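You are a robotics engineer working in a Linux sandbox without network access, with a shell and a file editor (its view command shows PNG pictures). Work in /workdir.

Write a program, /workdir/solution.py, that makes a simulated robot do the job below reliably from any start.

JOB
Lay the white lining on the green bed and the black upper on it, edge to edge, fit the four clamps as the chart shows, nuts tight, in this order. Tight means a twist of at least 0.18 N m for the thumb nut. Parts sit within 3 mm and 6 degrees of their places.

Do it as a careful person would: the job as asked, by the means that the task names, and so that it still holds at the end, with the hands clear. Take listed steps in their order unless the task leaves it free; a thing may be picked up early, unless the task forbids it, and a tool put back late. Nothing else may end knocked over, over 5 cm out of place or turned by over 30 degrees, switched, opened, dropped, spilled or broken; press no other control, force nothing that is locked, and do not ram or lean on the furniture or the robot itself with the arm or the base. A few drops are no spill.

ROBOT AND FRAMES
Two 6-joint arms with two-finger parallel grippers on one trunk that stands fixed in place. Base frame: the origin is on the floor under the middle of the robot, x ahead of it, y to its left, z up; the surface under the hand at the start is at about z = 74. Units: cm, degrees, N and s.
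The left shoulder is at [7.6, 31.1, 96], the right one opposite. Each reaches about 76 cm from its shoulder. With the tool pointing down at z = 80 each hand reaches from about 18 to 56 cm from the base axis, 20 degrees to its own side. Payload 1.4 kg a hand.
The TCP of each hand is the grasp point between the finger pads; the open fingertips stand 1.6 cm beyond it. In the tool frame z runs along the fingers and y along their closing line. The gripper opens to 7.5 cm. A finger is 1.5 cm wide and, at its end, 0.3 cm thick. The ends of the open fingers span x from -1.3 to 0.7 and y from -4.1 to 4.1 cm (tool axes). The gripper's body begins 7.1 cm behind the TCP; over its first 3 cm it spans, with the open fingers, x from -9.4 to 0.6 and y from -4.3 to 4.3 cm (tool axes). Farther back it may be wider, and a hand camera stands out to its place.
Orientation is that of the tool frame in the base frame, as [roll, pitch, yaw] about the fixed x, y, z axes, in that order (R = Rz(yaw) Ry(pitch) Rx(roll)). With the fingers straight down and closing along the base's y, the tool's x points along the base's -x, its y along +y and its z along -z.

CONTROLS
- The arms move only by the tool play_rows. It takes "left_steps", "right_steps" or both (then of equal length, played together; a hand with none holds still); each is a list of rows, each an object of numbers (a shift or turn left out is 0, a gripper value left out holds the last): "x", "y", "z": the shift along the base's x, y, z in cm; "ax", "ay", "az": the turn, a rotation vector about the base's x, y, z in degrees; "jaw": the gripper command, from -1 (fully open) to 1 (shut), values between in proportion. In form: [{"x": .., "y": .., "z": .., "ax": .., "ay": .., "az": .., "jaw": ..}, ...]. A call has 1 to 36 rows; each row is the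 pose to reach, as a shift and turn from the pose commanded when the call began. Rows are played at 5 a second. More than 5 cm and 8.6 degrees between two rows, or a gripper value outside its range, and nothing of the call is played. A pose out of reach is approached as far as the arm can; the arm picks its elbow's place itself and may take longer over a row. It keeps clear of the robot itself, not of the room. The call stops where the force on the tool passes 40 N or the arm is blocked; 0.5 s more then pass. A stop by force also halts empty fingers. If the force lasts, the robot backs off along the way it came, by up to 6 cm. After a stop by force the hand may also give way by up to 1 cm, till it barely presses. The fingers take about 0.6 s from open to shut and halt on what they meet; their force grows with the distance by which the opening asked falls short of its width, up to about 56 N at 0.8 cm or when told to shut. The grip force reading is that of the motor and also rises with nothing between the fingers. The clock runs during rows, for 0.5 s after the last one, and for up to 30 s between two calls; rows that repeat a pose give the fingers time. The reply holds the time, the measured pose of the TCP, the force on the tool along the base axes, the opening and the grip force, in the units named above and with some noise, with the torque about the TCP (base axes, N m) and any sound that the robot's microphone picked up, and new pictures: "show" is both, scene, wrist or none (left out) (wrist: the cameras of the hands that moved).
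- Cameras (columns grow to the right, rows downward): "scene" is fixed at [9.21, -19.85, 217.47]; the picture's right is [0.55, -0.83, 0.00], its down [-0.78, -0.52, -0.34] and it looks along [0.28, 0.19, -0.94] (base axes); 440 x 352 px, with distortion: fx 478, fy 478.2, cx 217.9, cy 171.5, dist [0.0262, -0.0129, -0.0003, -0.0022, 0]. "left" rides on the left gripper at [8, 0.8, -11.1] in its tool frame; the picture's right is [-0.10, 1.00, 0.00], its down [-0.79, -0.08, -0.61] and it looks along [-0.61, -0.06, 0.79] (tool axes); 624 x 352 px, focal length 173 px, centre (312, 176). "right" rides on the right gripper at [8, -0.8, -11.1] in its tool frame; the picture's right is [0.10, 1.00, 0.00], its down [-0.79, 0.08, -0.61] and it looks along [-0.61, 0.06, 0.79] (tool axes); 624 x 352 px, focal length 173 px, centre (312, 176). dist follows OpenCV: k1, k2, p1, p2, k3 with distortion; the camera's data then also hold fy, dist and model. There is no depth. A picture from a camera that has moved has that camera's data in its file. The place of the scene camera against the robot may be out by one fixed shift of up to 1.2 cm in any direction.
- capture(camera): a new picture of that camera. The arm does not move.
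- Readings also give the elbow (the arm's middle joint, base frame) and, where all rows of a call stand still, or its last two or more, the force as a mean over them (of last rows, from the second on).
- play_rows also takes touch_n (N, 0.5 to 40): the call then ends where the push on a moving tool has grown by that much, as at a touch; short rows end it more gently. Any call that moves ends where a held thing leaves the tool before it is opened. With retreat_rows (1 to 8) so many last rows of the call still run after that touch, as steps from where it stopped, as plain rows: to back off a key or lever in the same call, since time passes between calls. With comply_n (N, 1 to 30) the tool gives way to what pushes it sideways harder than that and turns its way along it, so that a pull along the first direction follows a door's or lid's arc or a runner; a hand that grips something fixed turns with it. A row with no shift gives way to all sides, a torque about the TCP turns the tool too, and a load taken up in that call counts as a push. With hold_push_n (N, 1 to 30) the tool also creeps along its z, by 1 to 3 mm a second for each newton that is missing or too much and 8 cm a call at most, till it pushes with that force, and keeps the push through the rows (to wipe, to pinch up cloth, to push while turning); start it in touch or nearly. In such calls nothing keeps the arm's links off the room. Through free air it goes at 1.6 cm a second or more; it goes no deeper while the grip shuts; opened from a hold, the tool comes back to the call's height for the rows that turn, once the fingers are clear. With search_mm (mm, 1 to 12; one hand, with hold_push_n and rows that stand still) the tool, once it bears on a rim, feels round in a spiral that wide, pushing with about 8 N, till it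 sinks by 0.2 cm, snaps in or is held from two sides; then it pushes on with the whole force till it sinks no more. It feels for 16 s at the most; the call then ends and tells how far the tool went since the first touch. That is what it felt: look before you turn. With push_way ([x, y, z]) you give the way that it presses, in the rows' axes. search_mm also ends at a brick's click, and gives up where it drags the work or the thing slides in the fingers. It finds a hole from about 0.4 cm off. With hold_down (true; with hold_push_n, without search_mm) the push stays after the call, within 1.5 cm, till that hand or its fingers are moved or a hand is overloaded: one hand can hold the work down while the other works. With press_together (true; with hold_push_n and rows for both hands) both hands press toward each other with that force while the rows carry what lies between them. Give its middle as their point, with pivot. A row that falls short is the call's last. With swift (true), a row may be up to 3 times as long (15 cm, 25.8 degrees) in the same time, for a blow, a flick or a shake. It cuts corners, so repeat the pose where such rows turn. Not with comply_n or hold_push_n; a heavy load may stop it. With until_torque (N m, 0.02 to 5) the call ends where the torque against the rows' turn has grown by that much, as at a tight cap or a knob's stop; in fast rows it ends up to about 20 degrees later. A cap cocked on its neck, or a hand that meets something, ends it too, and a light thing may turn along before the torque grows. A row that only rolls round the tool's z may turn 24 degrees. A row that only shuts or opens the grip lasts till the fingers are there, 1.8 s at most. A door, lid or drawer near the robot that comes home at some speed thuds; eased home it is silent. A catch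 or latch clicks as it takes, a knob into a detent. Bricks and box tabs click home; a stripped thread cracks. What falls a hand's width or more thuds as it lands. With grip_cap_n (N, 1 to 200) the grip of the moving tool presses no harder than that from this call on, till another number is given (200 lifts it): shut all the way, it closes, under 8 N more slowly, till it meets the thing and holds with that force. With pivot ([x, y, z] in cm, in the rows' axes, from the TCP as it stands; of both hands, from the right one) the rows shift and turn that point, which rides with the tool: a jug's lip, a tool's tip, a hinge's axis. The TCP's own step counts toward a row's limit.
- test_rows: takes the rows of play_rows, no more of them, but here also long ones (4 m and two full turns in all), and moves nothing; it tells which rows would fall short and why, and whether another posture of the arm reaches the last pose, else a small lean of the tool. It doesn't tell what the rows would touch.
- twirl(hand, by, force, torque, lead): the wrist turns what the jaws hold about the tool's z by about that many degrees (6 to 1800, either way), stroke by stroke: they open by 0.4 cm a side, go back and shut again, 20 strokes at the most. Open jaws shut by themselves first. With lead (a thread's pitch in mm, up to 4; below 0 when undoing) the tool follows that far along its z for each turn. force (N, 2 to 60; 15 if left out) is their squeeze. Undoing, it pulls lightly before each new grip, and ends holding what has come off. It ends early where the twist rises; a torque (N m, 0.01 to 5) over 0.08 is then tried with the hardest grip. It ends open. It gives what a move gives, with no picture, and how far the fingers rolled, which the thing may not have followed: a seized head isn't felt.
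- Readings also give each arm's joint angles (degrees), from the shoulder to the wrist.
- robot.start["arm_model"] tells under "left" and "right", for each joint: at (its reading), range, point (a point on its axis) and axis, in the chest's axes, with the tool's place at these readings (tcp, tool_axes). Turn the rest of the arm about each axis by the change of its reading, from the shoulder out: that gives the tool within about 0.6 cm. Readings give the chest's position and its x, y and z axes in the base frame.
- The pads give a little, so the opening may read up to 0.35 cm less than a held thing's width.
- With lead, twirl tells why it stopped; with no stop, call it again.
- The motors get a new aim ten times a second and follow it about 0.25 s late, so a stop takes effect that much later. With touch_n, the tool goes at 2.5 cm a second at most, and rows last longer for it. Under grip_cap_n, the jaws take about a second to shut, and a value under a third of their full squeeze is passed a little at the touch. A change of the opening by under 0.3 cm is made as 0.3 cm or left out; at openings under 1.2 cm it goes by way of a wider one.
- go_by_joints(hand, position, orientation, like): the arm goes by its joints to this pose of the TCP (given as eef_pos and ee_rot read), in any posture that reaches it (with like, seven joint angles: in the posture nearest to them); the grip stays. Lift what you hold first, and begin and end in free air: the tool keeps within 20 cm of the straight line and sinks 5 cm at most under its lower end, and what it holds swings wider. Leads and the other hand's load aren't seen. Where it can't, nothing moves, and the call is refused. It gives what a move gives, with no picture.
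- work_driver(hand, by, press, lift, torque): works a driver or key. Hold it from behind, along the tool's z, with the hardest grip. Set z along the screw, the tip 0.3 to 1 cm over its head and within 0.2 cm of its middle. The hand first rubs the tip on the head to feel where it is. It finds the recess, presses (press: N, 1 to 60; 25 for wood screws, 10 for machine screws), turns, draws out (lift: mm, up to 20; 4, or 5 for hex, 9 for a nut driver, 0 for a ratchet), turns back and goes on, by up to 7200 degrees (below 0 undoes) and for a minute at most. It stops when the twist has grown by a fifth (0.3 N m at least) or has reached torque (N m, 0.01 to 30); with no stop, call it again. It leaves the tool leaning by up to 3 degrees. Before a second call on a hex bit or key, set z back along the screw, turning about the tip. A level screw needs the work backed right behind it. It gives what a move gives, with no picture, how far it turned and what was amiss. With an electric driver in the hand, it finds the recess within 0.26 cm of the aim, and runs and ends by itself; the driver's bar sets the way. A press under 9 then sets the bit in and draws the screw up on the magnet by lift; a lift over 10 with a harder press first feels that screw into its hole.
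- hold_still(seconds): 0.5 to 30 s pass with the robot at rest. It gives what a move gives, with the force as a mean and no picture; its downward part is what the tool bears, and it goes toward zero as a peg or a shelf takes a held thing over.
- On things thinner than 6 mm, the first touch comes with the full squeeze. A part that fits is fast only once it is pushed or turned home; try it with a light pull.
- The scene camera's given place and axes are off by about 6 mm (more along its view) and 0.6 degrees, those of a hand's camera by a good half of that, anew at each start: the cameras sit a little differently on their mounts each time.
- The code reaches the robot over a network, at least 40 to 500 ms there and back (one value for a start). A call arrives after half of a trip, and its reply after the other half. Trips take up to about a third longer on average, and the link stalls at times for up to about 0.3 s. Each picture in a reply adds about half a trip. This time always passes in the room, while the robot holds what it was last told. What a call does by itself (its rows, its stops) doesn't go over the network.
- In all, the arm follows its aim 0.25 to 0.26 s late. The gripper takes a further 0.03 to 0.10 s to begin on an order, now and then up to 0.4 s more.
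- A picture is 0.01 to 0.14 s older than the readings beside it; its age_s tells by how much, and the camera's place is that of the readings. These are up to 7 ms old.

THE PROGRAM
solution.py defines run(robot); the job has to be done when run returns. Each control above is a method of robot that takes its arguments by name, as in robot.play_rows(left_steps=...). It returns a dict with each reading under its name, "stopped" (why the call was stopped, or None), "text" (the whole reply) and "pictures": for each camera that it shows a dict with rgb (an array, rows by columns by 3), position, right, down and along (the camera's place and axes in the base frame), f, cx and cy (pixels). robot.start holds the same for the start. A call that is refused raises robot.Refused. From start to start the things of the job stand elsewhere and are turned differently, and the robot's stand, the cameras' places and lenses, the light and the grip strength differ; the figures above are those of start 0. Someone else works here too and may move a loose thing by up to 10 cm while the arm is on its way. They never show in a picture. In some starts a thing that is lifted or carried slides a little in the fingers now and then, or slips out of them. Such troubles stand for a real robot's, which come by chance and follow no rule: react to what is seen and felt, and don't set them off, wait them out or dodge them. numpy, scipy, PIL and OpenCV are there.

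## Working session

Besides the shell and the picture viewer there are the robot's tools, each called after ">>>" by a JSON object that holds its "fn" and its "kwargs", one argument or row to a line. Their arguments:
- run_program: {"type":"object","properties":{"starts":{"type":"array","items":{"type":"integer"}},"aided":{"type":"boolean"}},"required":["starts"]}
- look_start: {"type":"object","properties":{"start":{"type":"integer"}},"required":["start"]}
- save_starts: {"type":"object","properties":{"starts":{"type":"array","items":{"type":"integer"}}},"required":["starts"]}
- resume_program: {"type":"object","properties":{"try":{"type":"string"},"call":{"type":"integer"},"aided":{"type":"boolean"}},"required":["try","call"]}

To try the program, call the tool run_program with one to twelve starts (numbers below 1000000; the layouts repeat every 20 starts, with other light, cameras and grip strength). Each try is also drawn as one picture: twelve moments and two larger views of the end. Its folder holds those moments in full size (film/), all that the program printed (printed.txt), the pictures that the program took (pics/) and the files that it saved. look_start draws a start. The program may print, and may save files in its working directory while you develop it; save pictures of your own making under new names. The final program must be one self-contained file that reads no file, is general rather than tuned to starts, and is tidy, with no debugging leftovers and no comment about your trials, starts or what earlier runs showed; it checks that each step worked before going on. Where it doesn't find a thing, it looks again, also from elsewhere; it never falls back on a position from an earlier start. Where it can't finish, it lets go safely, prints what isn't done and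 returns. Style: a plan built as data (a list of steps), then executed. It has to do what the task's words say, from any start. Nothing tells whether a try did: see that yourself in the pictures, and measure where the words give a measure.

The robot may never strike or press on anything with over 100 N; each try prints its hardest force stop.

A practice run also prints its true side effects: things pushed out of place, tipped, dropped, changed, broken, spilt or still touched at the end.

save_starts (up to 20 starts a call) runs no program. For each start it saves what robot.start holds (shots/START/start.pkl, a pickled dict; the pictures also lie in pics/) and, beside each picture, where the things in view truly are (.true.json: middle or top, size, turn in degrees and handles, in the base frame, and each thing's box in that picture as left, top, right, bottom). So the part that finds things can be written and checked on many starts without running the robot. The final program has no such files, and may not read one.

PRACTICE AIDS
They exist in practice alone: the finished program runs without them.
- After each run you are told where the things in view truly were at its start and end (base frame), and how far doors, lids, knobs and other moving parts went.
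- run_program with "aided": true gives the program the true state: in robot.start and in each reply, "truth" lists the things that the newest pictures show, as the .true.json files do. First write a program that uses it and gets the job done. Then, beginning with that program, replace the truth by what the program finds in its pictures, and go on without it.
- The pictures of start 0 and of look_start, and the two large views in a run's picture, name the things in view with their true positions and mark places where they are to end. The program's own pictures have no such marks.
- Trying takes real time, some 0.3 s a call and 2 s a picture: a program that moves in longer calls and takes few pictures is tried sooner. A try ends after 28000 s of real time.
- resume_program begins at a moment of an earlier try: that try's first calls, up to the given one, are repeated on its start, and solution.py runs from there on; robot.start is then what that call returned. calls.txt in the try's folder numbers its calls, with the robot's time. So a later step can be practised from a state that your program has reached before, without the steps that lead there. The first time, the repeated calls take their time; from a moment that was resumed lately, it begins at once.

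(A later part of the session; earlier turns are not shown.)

```bash
cd /workdir && ls && wc -l src/*.py
```

```text
__pycache__
build.py
dev
pics
runs
shots
solution.py
src
src_ctx5
src_ctx6
start0
v
  212 src/10_geometry.py
  268 src/20_arm.py
  270 src/30_vision.py
  180 src/32_parts.py
  184 src/40_motion.py
  251 src/50_bench.py
  255 src/60_cloth.py
  143 src/70_parts.py
  313 src/75_fitter.py
   39 src/90_plan.py
 2115 total
```

```bash
cd /workdir && cat src/60_cloth.py
```

```text
# ---------------------------------------------------------------- the cloths

PINCH_GAP = 4.0
PINCH_GRIP = 20
PINCH_PUSHES = (6, 7, 8, 6, 9, 5, 10)
LAYS = 8
SMOOTHING_PUSH, SLIDING_PUSH = 3.5, 1.5
HEEL_X, THROAT_X = CLOTH[:, 0].max(), CLOTH[-1, 0]
USUAL_TWIST = -3 * DEG
BED_VIEWS = [(1, 1, 86, -15, 0), (2, 4, 88, -45, 0)]


def splayed(angle):
    """The cloth's outline with each wing turned outward about the throat, its middle kept."""
    x, y = (CLOTH - [THROAT_X, 0]).T
    return CLOTH + angle * np.column_stack([5.5 - np.abs(y), np.sign(y) * x])


def fit_cloth(view, cloth, frame, on_bed, from_x=-6):
    """The cloth's pose near this one, from its edges behind from_x; None if they aren't there."""
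    check = green_beside(1) if on_bed and cloth is LINING else None

    def fitted(start, splay, reaches):
        outline = flat_outline(splayed(splay * DEG), 0.4, cloth.thickness,
                               lambda points: points[:, 0] > from_x)
        body = Body(start, outline, cloth.on_bed if on_bed else cloth.on_table,
                    flat_spread(3, 0.2), check=check)
        fit(view, [body], reaches, move_camera=False)
        return body

    best = max((fitted(frame @ pose([*start, cloth.thickness]), 0.7, (10, 7, 4, 3))
                for start in [(0, 0), *1.5 * circle(1, 6)]), key=lambda body: body.closeness)
    best = max((fitted(best.frame, splay, (4, 3, 2.5)) for splay in np.arange(-1.2, 3.7, 0.4)),
               key=lambda body: body.closeness)
    if best.closeness > max(20, 0 if check else 0.35 * best.in_view):
        return flat_pose(place_of(best.frame), frame[2, 3])


def cloth_miss(frame, goal):
    """How far the cloth's outline lies from where it would at the goal, at the most."""
    outline = at_height(CLOTH, 0)
    return np.linalg.norm((apply(frame, outline) - apply(goal, outline))[:, :2], axis=1).max()


def lies_at(frame, goal, within):
    """Whether the cloth's middle is this near its goal, and no edge is twice as far off."""
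    return np.hypot(*difference(goal, frame)[:2]) < within and cloth_miss(frame, goal) < 2 * within


class Layer:
    """Lays a cloth on the bed. Pinched across the toe it hangs flat, and goes down heel first."""

    def __init__(self, bench, cloth):
        self.bench, self.rig, self.cloth = bench, bench.rig, cloth
        self.goal = bench.pallet @ pose(UP * (BED_Z + LINING.thickness * len(bench.laid)))
        self.arm = self.yaw = self.pinch_x = self.pinch_y = None

    def hand(self, frame, x, z, tilt=0.0, y=0.0, twist=0.0):
        """The tool with its fingertips over this point of a cloth, swung toward the heel."""
        tips = nudged(tool_pose([x, y, z], self.yaw), [0, 0, 0, 0, -tilt * DEG, 0])
        return frame @ nudged(tips, [0, 0, 0, 0, 0, twist]) @ inverse(FINGERTIPS)

    def seek(self, view, middle, reach):
        view.hide(apply(self.bench.pallet, prism(PLATE, TABLE_Z, BED_Z)))
        place = find_flat(view, view.tint(self.cloth.on_table), CLOTH, TABLE_Z, middle, reach)
        if place is not None:
            return fit_cloth(view, self.cloth, flat_pose(place, TABLE_Z), False)

    def find(self):
        """Finds the cloth on the table."""
        for lookout in LOOKOUTS:
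            self.bench.travel_both({arm: stance(arm, *lookout) for arm in self.bench.arms},
                                   gap=FULL_GAP, show="wrist")
            for arm in self.bench.arms:
                frame = self.seek(self.bench.look(arm), [38, arm.sign * 30], 30)
                if frame is not None:
                    return frame
        raise Trouble("the %s isn't in sight" % self.cloth.name)

    def choose_pinch(self, frame):
        """Sets the arm, the way that it faces, and the pinch as near the toe as it reaches."""
        for self.pinch_x in np.arange(-6, -3.9, 0.25):
            for self.arm in sorted(self.bench.arms, key=lambda arm: arm.radius(frame[:3, 3])):
                for self.yaw in np.array([-90, 90]) * DEG * self.arm.sign:
                    poses = np.array([self.hand(frame, self.pinch_x, z) for z in (0, 3)])
                    if self.arm.reaches(poses, PINCH_GAP).all():
                        return
        raise Trouble("the %s is out of reach" % self.cloth.name)

    def approach(self):
        """Brings a hand over the cloth's toe; gives the cloth's pose as it is seen from there."""
        frame = self.find()
        for _ in range(5):
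            self.choose_pinch(frame)
            self.bench.travel(self.arm, self.hand(frame, self.pinch_x + 2, 6),
                              gap=PINCH_GAP, show="wrist")
            view = self.bench.look(self.arm)
            seen = fit_cloth(view, self.cloth, frame, False)
            if seen is not None and cloth_miss(seen, frame) < 2:
                self.choose_pinch(seen)
                return seen
            frame = self.seek(view, frame[:2, 3], 14)
            if frame is None:
                frame = self.find()
        raise Trouble("the %s doesn't keep its place" % self.cloth.name)

    @property
    def holds(self):
        return 0.15 < self.arm.gap < 1.0

    def pinch(self, frame, push):
        """Pinches up a fold across the toe, and peels the cloth off till it hangs."""
        arm, x = self.arm, self.pinch_x
        self.rig.go(arm, self.hand(frame, x, 3), self.hand(frame, x, 0.6), gap=PINCH_GAP)
        self.rig.stay(arm, hold=7, hold_push_n=push)
        self.pinch_y = (inverse(frame) @ arm.tool @ FINGERTIPS)[1, 3]
        self.rig.stay(arm, hold=1, hold_push_n=push, gap=0, grip_cap_n=PINCH_GRIP)
        if self.holds:
            self.rig.go(arm, self.hand(frame, x, 2), self.hand(frame, x + 1, 4, 5), stride=1.5)
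        if not self.holds:
            self.rig.relax(arm)
            self.let_go(PINCH_GAP)
            return False
        self.rig.go(arm, self.hand(frame, x + 5, 10, 20), self.drawn(frame, np.zeros(3), 0))
        return True

    @property
    def fold_x(self):
        return self.pinch_x + PINCH_GAP / 2

    def drawn(self, frame, correction, stage):
        """The tool at a stage of laying the cloth, from hanging free (0) to lying (the last).

        The correction shifts the whole way along the cloth and across it, and twists the hand.
        """
        fold, length = self.fold_x, HEEL_X - self.fold_x
        x, z, tilt = [(HEEL_X - 0.3, length + 2.5, 35), (HEEL_X - 0.3, length + 1.2, 35),
                      (HEEL_X - 0.3, length - 1, 35), (6, length - 4, 32), (1.5, length - 6, 30),
                      (fold + 0.7, 3.5, 25)][stage]
        along, across, twist = correction
        return self.arm.eased(self.hand(frame, x + along, z, tilt, self.pinch_y + across, twist))

    def draw_down(self, goal, correction):
        """Sets the heel down and draws the cloth over the bed; gives the pose of its heel half."""
        stages = [self.drawn(goal, correction, stage) for stage in range(1, 6)]
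        self.rig.go(self.arm, stages[0], hold=2)
        self.rig.trim(self.arm, stages[0] @ FINGERTIPS, FINGERTIPS, within=0.12, tries=1, hold=2)
        self.rig.go(self.arm, *stages[1:], stride=1.2, show="wrist")
        view = self.bench.look(self.arm, covered=True)
        return fit_cloth(view, self.cloth, self.goal, True, from_x=-2)

    def put_down(self):
        """Lays the hanging cloth and takes it up again till it comes down in its place."""
        goal = self.goal @ pose([-self.cloth.spring, 0, 0])
        for layer in self.bench.laid:
            goal = nudged(goal, difference(layer, self.goal) * [0.5, 0.5, 0, 0, 0, 0.5])
        correction = np.array([0, 0, -USUAL_TWIST])
        self.rig.go(self.arm, self.drawn(goal, correction, 0))
        for attempt in range(LAYS):
            seen = self.draw_down(goal, correction)
            allowed = self.cloth.allowed_miss + 0.03 * attempt
            if (not self.holds or attempt == LAYS - 1
                    or seen is not None and cloth_miss(seen, goal) < allowed):
                break
            self.rig.go(self.arm, *(self.drawn(goal, correction, stage) for stage in (4, 3, 2)),
                        stride=2.5)
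            if seen is not None:
                miss = place_of(inverse(goal) @ seen)
                correction -= miss * (0.9 if attempt < 2 else 0.6)
        self.let_go(1.5)

    def let_go(self, gap):
        self.rig.stay(self.arm, hold=2, gap=gap)
        self.rig.go(self.arm, shifted(self.arm.tool, 3 * UP), stride=1.0)

    def inspect(self):
        """The pose of the cloth on the bed, seen from above."""
        for view in BED_VIEWS:
            self.bench.travel(self.arm, self.arm.eased(self.bench.pallet @ stance(self.arm, *view)),
                              gap=FULL_GAP, show="wrist")
            frame = fit_cloth(self.bench.look(self.arm, covered=True), self.cloth, self.goal, True)
            if frame is not None:
                return frame
        raise Trouble("the %s doesn't lie flat on the bed" % self.cloth.name)

    def press(self, frame, x, gap, push):
        """Presses the fingertips on the laid cloth, one on each side of its middle line."""
        arm = self.arm
        for pitch in np.arange(0, 41, 5) * DEG:
            tool = frame @ tool_pose([x, 0, self.cloth.thickness], 0, pitch) @ inverse(FINGERTIPS)
            if arm.reaches(np.array([shifted(tool, z * UP) for z in (-2, 3)]), FULL_GAP).all():
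                break
        self.bench.travel(arm, shifted(tool, 3 * UP), gap=gap)
        self.rig.go(arm, shifted(tool, 0.8 * UP))
        self.rig.trim(arm, tool, within=0.15, tries=2)
        self.rig.press(arm, tool, push)

    def lift_off(self):
        self.rig.relax(self.arm)
        tool = self.arm.tool
        self.rig.go(self.arm, shifted(tool, 0.6 * UP), shifted(tool, 3 * UP), stride=1.0)

    def smooth(self, frame):
        """Strokes out the ridge that the pinch leaves along the toe."""
        for x, gap in ((-4.5, 6.2), (-6.5, 6.5)):
            self.press(frame, x, gap, SMOOTHING_PUSH)
            self.rig.open_slowly(self.arm, FULL_GAP, 4)
            self.lift_off()

    def slide(self, frame, goal):
        """Slides the cloths on the bed under the fingertips, till the top one lies at the goal."""
        self.press(frame, 1, FULL_GAP, SLIDING_PUSH)
        for _ in range(5):
            view = self.bench.look(self.arm, covered=True, pressing=True)
            frame = fit_cloth(view, self.cloth, frame, True)
            if frame is None:
                break
            step = difference(goal, frame)
            step *= np.abs(step) > [0.09, 0.09, 1, 1, 1, 0.9 * DEG]
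            if not step.any():
                break
            tips = nudged(frame, 0.75 * step) @ inverse(frame) @ self.arm.tool @ FINGERTIPS
            self.rig.trim(self.arm, tips, FINGERTIPS, LEVEL_WRIST, within=0.06, tries=7)
        self.lift_off()

    def settle(self):
        """Slides what lies on the bed till its layers are about their place; notes where."""
        frame = self.inspect()
        below = [inverse(frame) @ layer for layer in self.bench.laid]
        goal = self.goal
        for offset in below:
            goal = goal @ flat_pose(-place_of(offset) / 2, 0)
        for _ in range(3):
            if lies_at(frame, goal, 0.15):
                break
            self.slide(frame, goal)
            frame = self.inspect()
        self.bench.laid = [frame @ offset for offset in below] + [frame]

    def run(self):
        for push in PINCH_PUSHES:
            if self.pinch(self.approach(), push):
                break
        else:
            raise Trouble("the %s can't be pinched up" % self.cloth.name)
        self.put_down()
        self.arm = min(self.bench.arms,
                       key=lambda arm: arm.radius(self.goal[:3, 3]) - 3 * (arm is self.arm))
        if self.cloth is LINING:
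            self.smooth(self.inspect())
        self.settle()
        if not all(lies_at(layer, self.goal, 0.3) for layer in self.bench.laid):
            print("The %s may be more than 3 mm from its place." % self.cloth.name)
```

```bash
cd /workdir && cat src/10_geometry.py src/40_motion.py
```

```text
"""Loads a stitching pallet: lining, upper, four finger clamps, four thumb nuts.

The arms read their own pose wrongly by degrees, so each arm is calibrated as it works, from
what its hand camera sees of the pallet and of its own fingers. Lengths are in cm and angles in
radians, except where a name says otherwise. A pose is a 4 x 4 matrix; a place is (x, y, yaw).
"""
import re

import cv2
import numpy as np
from scipy import ndimage, spatial

DEG = np.pi / 180
UP = np.array([0.0, 0.0, 1.0])
SIDES = ("left", "right")


# ---------------------------------------------------------------- geometry

def turn(vector):
    return cv2.Rodrigues(np.asarray(vector, float))[0]


def turn_vector(rotation):
    return cv2.Rodrigues(np.ascontiguousarray(rotation))[0].ravel()


def pose(position, rotation=np.eye(3)):
    result = np.eye(4)
    result[:3, :3] = rotation
    result[:3, 3] = position
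    return result


def inverse(frame):
    return pose(-frame[:3, :3].T @ frame[:3, 3], frame[:3, :3].T)


def apply(frame, points):
    return np.asarray(points, float) @ frame[:3, :3].T + frame[:3, 3]


def nudged(frame, step):
    """The frame shifted by step[:3] and turned about its own origin by step[3:], in world axes."""
    return pose(frame[:3, 3] + step[:3], turn(step[3:]) @ frame[:3, :3])


def shifted(frame, shift):
    return pose(frame[:3, 3] + shift, frame[:3, :3])


def difference(goal, frame):
    """The step for which nudged(frame, step) is the goal."""
    return np.r_[goal[:3, 3] - frame[:3, 3], turn_vector(goal[:3, :3] @ frame[:3, :3].T)]


def flat_pose(place, z):
    return pose([place[0], place[1], z], turn([0, 0, place[2]]))


def place_of(frame):
    return np.array([frame[0, 3], frame[1, 3], np.arctan2(frame[1, 0], frame[0, 0])])


def tool_pose(position, yaw, pitch=0.0, roll=0.0):
    """Fingers down, the hand camera looking toward yaw; pitch swings the tips that way too."""
    rotation = turn([0, 0, yaw]) @ turn([0, -pitch, 0]) @ turn([roll, 0, 0])
    return pose(position, rotation @ np.diag([-1.0, 1.0, -1.0]))


def yaw_of(tool):
    return np.arctan2(-tool[0, 1], tool[1, 1])


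def wrapped(angle):
    return (angle + np.pi) % (2 * np.pi) - np.pi


def unit(vectors):
    return vectors / np.maximum(np.linalg.norm(vectors, axis=-1, keepdims=True), 1e-9)


def cross(a, b):
    return np.stack([a[..., 1] * b[..., 2] - a[..., 2] * b[..., 1],
                     a[..., 2] * b[..., 0] - a[..., 0] * b[..., 2],
                     a[..., 0] * b[..., 1] - a[..., 1] * b[..., 0]], -1)


def at_height(points, z):
    return np.column_stack([points, np.full(len(points), z)])


def mirrored(half):
    """A closed polygon, counterclockwise, from its half on the +y side given from -x on."""
    half = np.array(half, float)
    other = half * [1, -1]
    return np.vstack([other, half[::-1][half[::-1, 1] > 0]])


def circle(radius, count=24):
    angles = np.arange(count) * 2 * np.pi / count
    return radius * np.column_stack([np.cos(angles), np.sin(angles)])


def prism(polygon, low, high):
    return np.vstack([at_height(polygon, low), at_height(polygon, high)])


def along_edges(polygon, spacing, corner_gap=0.0):
    """Evenly spaced points on a closed polygon with their tangents, but none at sharp corners."""
    polygon = np.asarray(polygon, float)
    sides = np.roll(polygon, -1, 0) - polygon
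    ends = np.r_[0, np.cumsum(np.linalg.norm(sides, axis=1))]
    count = max(int(ends[-1] / spacing), 4)
    runs = (np.arange(count) + 0.5) * ends[-1] / count
    index = np.searchsorted(ends, runs) - 1
    tangents = unit(sides)
    points = polygon[index] + tangents[index] * (runs - ends[index])[:, None]
    keep = np.ones(count, bool)
    for corner in polygon[(tangents * np.roll(tangents, 1, 0)).sum(1) < 0.7]:
        keep &= np.linalg.norm(points - corner, axis=1) >= corner_gap
    return points[keep], tangents[index][keep]


def depth_inside(polygon, points):
    """Signed distance of each point from the polygon's outline, positive inside."""
    contour = np.asarray(polygon, np.float32)
    return np.array([cv2.pointPolygonTest(contour, (float(p[0]), float(p[1])), True)
                     for p in points])


# ---------------------------------------------------------------- shapes of the things

TABLE_Z = 74.0
PLATE_Z = TABLE_Z + 0.77
BED_Z = TABLE_Z + 1.1
STUD_TOP_Z = PLATE_Z + 2.3

# In the pallet's frame, x from the toe to the heel. A cloth in its place has the same frame.
PLATE = mirrored([(-12.12, 15.13), (11.77, 15.13)])
BED = mirrored([
    (-10.10, 0.00), (-10.06, 1.28), (-9.93, 2.54), (-9.62, 3.77), (-9.33, 4.33), (-9.02, 4.89),
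    (-8.60, 5.37), (-8.16, 5.83), (-7.14, 6.59), (-6.02, 7.21), (-4.83, 7.69), (-3.60, 8.08),
    (-1.75, 8.64), (0.13, 9.06), (2.64, 9.63), (5.78, 10.35), (9.54, 11.22), (10.02, 8.55),
    (10.48, 5.93), (10.71, 4.64), (10.74, 3.32)])
CLOTH = mirrored([
    (-9.87, 0.00), (-9.84, 1.25), (-9.72, 2.49), (-9.45, 3.71), (-9.19, 4.29), (-8.85, 4.82),
    (-8.44, 5.31), (-7.98, 5.74), (-6.95, 6.48), (-5.84, 7.08), (-4.66, 7.54), (-3.46, 7.91),
    (-1.66, 8.45), (0.17, 8.86), (2.61, 9.38), (5.65, 10.06), (9.31, 10.91), (9.65, 8.94),
    (10.05, 6.75), (10.36, 5.45), (10.50, 4.55), (10.45, 3.66), (10.22, 2.83), (9.86, 2.08),
    (9.37, 1.41), (8.70, 0.94), (7.95, 0.58), (7.12, 0.38), (6.24, 0.36), (4.93, 0.56),
    (3.65, 0.93), (2.37, 1.36), (1.48, 1.59), (1.00, 1.61), (0.53, 1.52), (0.11, 1.26),
    (-0.18, 0.88), (-0.36, 0.45), (-0.41, 0.00)])
# Each seat is the place of a clamp: its stud, and the way that its nose points.
SEATS = [(x, side * y, -side * yaw * DEG)
         for x, y, yaw in ((-8.75, 8.0, 52.2), (3.1, 11.3, 79.0)) for side in (1, -1)]
PIN_BEHIND_STUD = 2.2
BRACKETS = mirrored([(-1.2, 17.5), (1.6, 17.5)])

# One finger's silhouette as its camera sees it: x and z in the tool frame, y from the pad.
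FINGER = np.array([(-4.656, 0.202, -3.255), (-0.580, -0.020, 1.370), (0.565, 0.056, 1.689),
                   (0.703, 0.265, 1.543), (0.717, 0.736, -1.177), (0.735, 2.396, -5.205)])
TIP = 1.6
FINGERTIPS = pose([0.3, 0, TIP])
FULL_GAP = 7.5


def hand_points(gap):
    """Points all over the hand's outside, in the tool frame, closer together at the fingers."""
    finger = np.array([(0.7, 2.7, -5.4), (0.7, 0.75, -1.2), (0.7, 0.3, 1.65), (-0.6, 0.3, 1.5),
                       (-4.7, 1.3, -3.3), (-9.6, 2.7, -5.4)]) + [0, gap / 2, 0]
    edges = [np.linspace(*finger[k:k + 2], count) for k, count in enumerate((2, 4, 3, 7, 3))]
    body = [(-9.4, 4.6, -7), (0.6, 4.6, -7), (-9, 4.6, -12), (-12.5, 4, -15.5), (-12.5, 4, -22),
            (10.3, 1.8, -12.3), (8.8, 1.8, -10.8), (9.6, 0, -11.5), (5, 2, -9)]
    half = np.vstack(edges + [body])
    return np.vstack([half, half * [1, -1, 1]])


class Kind:
    """The shape of a clamp or a nut: convex solids on z = 0, round the hole for the stud."""

    def __init__(self, name, solids, holes, width, channel):
        self.name, self.solids, self.width, self.channel = name, solids, width, channel
        self.corners = np.vstack(solids)
        self.height = self.corners[:, 2].max()
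        self.half_length = self.corners[:, 0].max()
        self.holes = at_height(holes, self.height)


class Cloth:
    """A layer of the shoe, with the channels that show it on the table and on the bed.

    Let go, it springs a little toward the heel. The lining can still be slid into place then.
    """

    def __init__(self, name, thickness, on_table, on_bed, spring, allowed_miss):
        self.name, self.thickness, self.on_table, self.on_bed = name, thickness, on_table, on_bed
        self.spring, self.allowed_miss = spring, allowed_miss


LINING = Cloth("lining", 0.2, "warm", "pale", 0.2, 0.6)
UPPER = Cloth("upper", 0.3, "dark", "dark", 0.2, 0.2)
CLAMP = Kind("clamp", [prism(mirrored([(-3.2, 1.1), (1.2, 1.1)]), 0, 1.6),
                       prism(mirrored([(-3.2, 1.1), (1.2, 1.1), (3.0, 0.68)]), 0.83, 1.6)],
             [(0, 0), (-PIN_BEHIND_STUD, 0)], 2.2, "red")
NUT = Kind("nut", [np.vstack([prism(circle(1.26), 0.12, 1.28), prism(circle(1.14), 0, 1.4)])],
           [(0, 0)], 2.5, "brass")
# The chart stands behind the pallet and leans back; its frame is at the middle of its foot.
CHART_HALF_WIDTH, CHART_DEPTH, CHART_LEAN = 21.0, 19.3, 30 * DEG
CHART_FACE = np.array([np.sin(CHART_LEAN), 0, np.cos(CHART_LEAN)])
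CHART = np.array([point + [0, y, 0] for y in (-CHART_HALF_WIDTH, CHART_HALF_WIDTH)
                  for point in (np.zeros(3), 30.6 * CHART_FACE, np.array([CHART_DEPTH, 0, 0]))])


# ---------------------------------------------------------------- motion

MOST_ROWS = 36
WRIST, LEVEL_WRIST = [3, 4, 5], [0, 3, 5]


class Trouble(Exception):
    """A step can't be carried out."""


def jaw_for(gap):
    return float(np.clip(1 - 2 * gap / FULL_GAP, -1, 1))


def row_to(aim, start, gap):
    step = difference(aim, start) / np.r_[1, 1, 1, DEG, DEG, DEG]
    row = dict(zip(("x", "y", "z", "ax", "ay", "az"), map(float, step)))
    return row if gap is None else dict(row, jaw=jaw_for(gap))


def between(first, last, stride, swing=7 * DEG):
    """Poses on the straight way from first (left out) to last."""
    step = difference(last, first)
    count = int(np.ceil(max(np.linalg.norm(step[:3]) / stride,
                            np.linalg.norm(step[3:]) / swing, 1)))
    return [nudged(first, step * (k + 1) / count) for k in range(count)]


class Rig:
    """Both arms, moved in true poses."""

    def __init__(self, robot):
        self.robot = robot
        self.arms = {side: Arm(robot.start, side) for side in SIDES}
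        self.reply = robot.start

    def read(self, reply):
        self.reply = reply
        for arm in self.arms.values():
            arm.read(reply)

    def play(self, tracks, gap=None, hold=0, show="none", **options):
        """Plays for each arm a list of aims, as its motors read them. True if all were reached."""
        length = max(len(aims) for aims in tracks.values()) + hold
        tracks = {arm: aims + aims[-1:] * (length - len(aims)) for arm, aims in tracks.items()}
        for first in range(0, length, MOST_ROWS):
            for arm, aims in tracks.items():
                options[arm.side + "_steps"] = [
                    row_to(aim, arm.aim, gap) for aim in aims[first:first + MOST_ROWS]]
                arm.aim = aims[:first + MOST_ROWS][-1]
            last = first + MOST_ROWS >= length
            reply = self.robot.play_rows(show=show if last else "none", **options)
            self.read(reply)
            short = re.search(r"out of reach.*?row (\d+)", reply["text"])
            if short or reply["stopped"]:
                for arm, aims in tracks.items():
                    arm.lose_aim(reply, None if reply["stopped"]
                                 else aims[first + int(short[1]) - 1])
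                return False
            if "hold_push_n" in options:
                for arm in tracks:
                    arm.follow_push(options["hold_push_n"])
        return True

    def route(self, arm, goals, stride, swift=False):
        """Aims that lead through the goals on straight lines, each ahead by its joints' lag.

        Also gives how far each joint runs after its last reversal.
        """
        joints, lag, last = arm.joints, arm.lag, arm.tool
        aims, runs = [arm.aim], np.zeros(6)
        for goal in goals:
            for tool in between(last, goal, stride, (22 if swift else 7) * DEG):
                ahead, reached = arm.solve(tool, joints)
                if not reached or arm.margin(ahead) < DEG:
                    raise Trouble("the %s arm can't reach %s" % (arm.side, tool[:3, 3].round()))
                step = ahead - joints
                runs = np.where(runs * step > 0, runs + step, step)
                wanted = np.sign(step) * arm.friction(ahead)
                stuck = (np.abs(runs) < 0.6 * DEG) & (lag * wanted > wanted ** 2)
                share = np.clip(np.abs(runs) / (0.12 * DEG), 0, 1) * ~stuck
                lag = lag + share * (wanted - lag)
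                joints = ahead
                aim = arm.chain(joints + lag)[0]
                aims += between(aims[-1], aim, 4.9, (25 if swift else 8.4) * DEG)
            last = goal
        return aims[1:], runs

    def go_both(self, goals, stride=3.5, pressing=False, hold=1, **options):
        routes = {arm: self.route(arm, poses, stride, options.get("swift", False))
                  for arm, poses in goals.items()}
        arrived = self.play({arm: aims for arm, (aims, _) in routes.items()}, hold=hold, **options)
        if arrived and not pressing:
            for arm, (_, runs) in routes.items():
                arm.infer_aim(runs)
        return arrived

    def go(self, arm, *goals, **options):
        return self.go_both({arm: goals}, **options)

    def trim(self, arm, goal, held=np.eye(4), joints=WRIST, within=0.07, tries=5, **options):
        """Sets a frame on the hand over its goal with three light joints; the rest stay stuck."""
        for attempt in range(tries + 1):
            tool, points, axes = arm.true_chain(arm.joints, arm.play)
            frame = tool @ held
            miss = difference(goal, frame)[[0, 1, 5]]
            if np.hypot(*miss[:2]) < within and abs(miss[2]) < within / 9:
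                return True
            if attempt == tries:
                return False
            slopes = np.hstack([cross(axes, frame[:3, 3] - points), axes])[:, [0, 1, 5]]
            step = np.zeros(6)
            step[joints] = np.linalg.solve(slopes[joints].T, miss)
            step *= np.linalg.norm(slopes * [1, 1, 9], axis=1) * np.abs(step) > 0.6 * within
            way = np.sign(step)
            slack = np.maximum(arm.friction(arm.joints) - way * arm.lag, 0)
            aim = arm.chain(arm.joints + arm.lag + step + way * slack)[0]
            self.play({arm: between(arm.aim, aim, 0.6)}, **options)

    def tap(self, arm, goal, held):
        """Lifts a frame on the hand a little and sets it down on its goal, as finely as can be.

        The shoulder alone lifts and lowers it, so its way is known. Meanwhile the wrist's joints
        run up to their angles, always from the same side, so their friction is always the same.
        """
        tool, points, axes = arm.true_chain(arm.joints, arm.play)
        frame = tool @ held
        slopes = np.hstack([cross(axes, frame[:3, 3] - points), axes])[:, [0, 1, 2, 5]]
        joints, friction = arm.joints.copy(), arm.friction(arm.joints)
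        joints[[1] + WRIST] += np.linalg.solve(slopes[[1] + WRIST].T,
                                               difference(goal, frame)[[0, 1, 2, 5]])
        lever = -slopes[1, 2]
        up = -friction[1] - 0.4 * DEG - 0.4 / lever
        down = friction[1] + max(0.5 / lever, 0.75 * DEG)
        joints[WRIST] += friction[WRIST]
        aims = [np.r_[arm.joints[0], joints[1] + up, arm.joints[2:]]]
        for shoulder, wrist in ((up, -2.4), (up, -2.4), (up, -1.2), (up, 0), (0, 0),
                                (down / 2, 0), (down, 0)):
            aims.append(joints + np.r_[0, shoulder, 0, [wrist * DEG] * 3])
        self.play({arm: [arm.chain(aim)[0] for aim in aims]}, swift=True)

    def press(self, arm, goal, force, stride=0.6, **options):
        """Lowers the hand onto something at the goal, and makes its joints push straight down."""
        aims = self.route(arm, [shifted(goal, -0.25 * UP)], stride)[0]
        joints = arm.solve(aims[-1], arm.joints, arm.chain)[0]
        tool, points, axes = arm.chain(joints)
        levers = cross(axes, (tool @ FINGERTIPS)[:3, 3] - points) @ UP
        aims += between(tool, arm.chain(joints - force * levers / JOINT_STIFFNESS)[0], stride)
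        return self.play({arm: aims}, hold=1, **options)

    def stay(self, arm, **options):
        return self.play({arm: [arm.aim]}, **options)

    def relax(self, arm, gap=None):
        """Takes back the push of a hand that leans on something; then its fingers may open."""
        self.play({arm: between(arm.aim, arm.read_pose, 0.7)})
        if gap is not None:
            self.stay(arm, hold=1, gap=gap)

    def open_slowly(self, arm, gap, rows):
        steps = [{"jaw": jaw_for(part)} for part in np.linspace(arm.gap, gap, rows + 1)[1:]]
        self.read(self.robot.play_rows(**{arm.side + "_steps": steps}))

    def view(self, arm):
        picture = self.reply["pictures"].get(arm.side)
        if picture is None:
            picture = self.robot.capture(camera=arm.side)["pictures"][arm.side]
        return View(picture, *arm.expected_camera(), arm.true_mount, arm.gap)

    def see_fingers(self, arm, view):
        """Learns from the fingers in this view where the camera sits on the hand."""
        world = view.camera, view.covariance
        view.camera, view.covariance = arm.true_mount, arm.covariance[MOUNT, MOUNT]
        fingers = Body(np.eye(4), finger_outline(arm.gap), "dark", masked=False)
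        reaches = (3, 2.5) if arm.finger_sightings else (12, 8, 4, 2.5)
        mount, information = fit(view, [fingers], reaches)
        view.camera, view.covariance = world
        if fingers.match > 0.7:
            floor = np.diag([0.04 ** 2] * 3 + [(0.3 * DEG) ** 2] * 3)
            weight = information @ np.linalg.inv(np.eye(6) + floor @ information)
            arm.finger_sightings.append((mount, weight))
            arm.calibrate()
```

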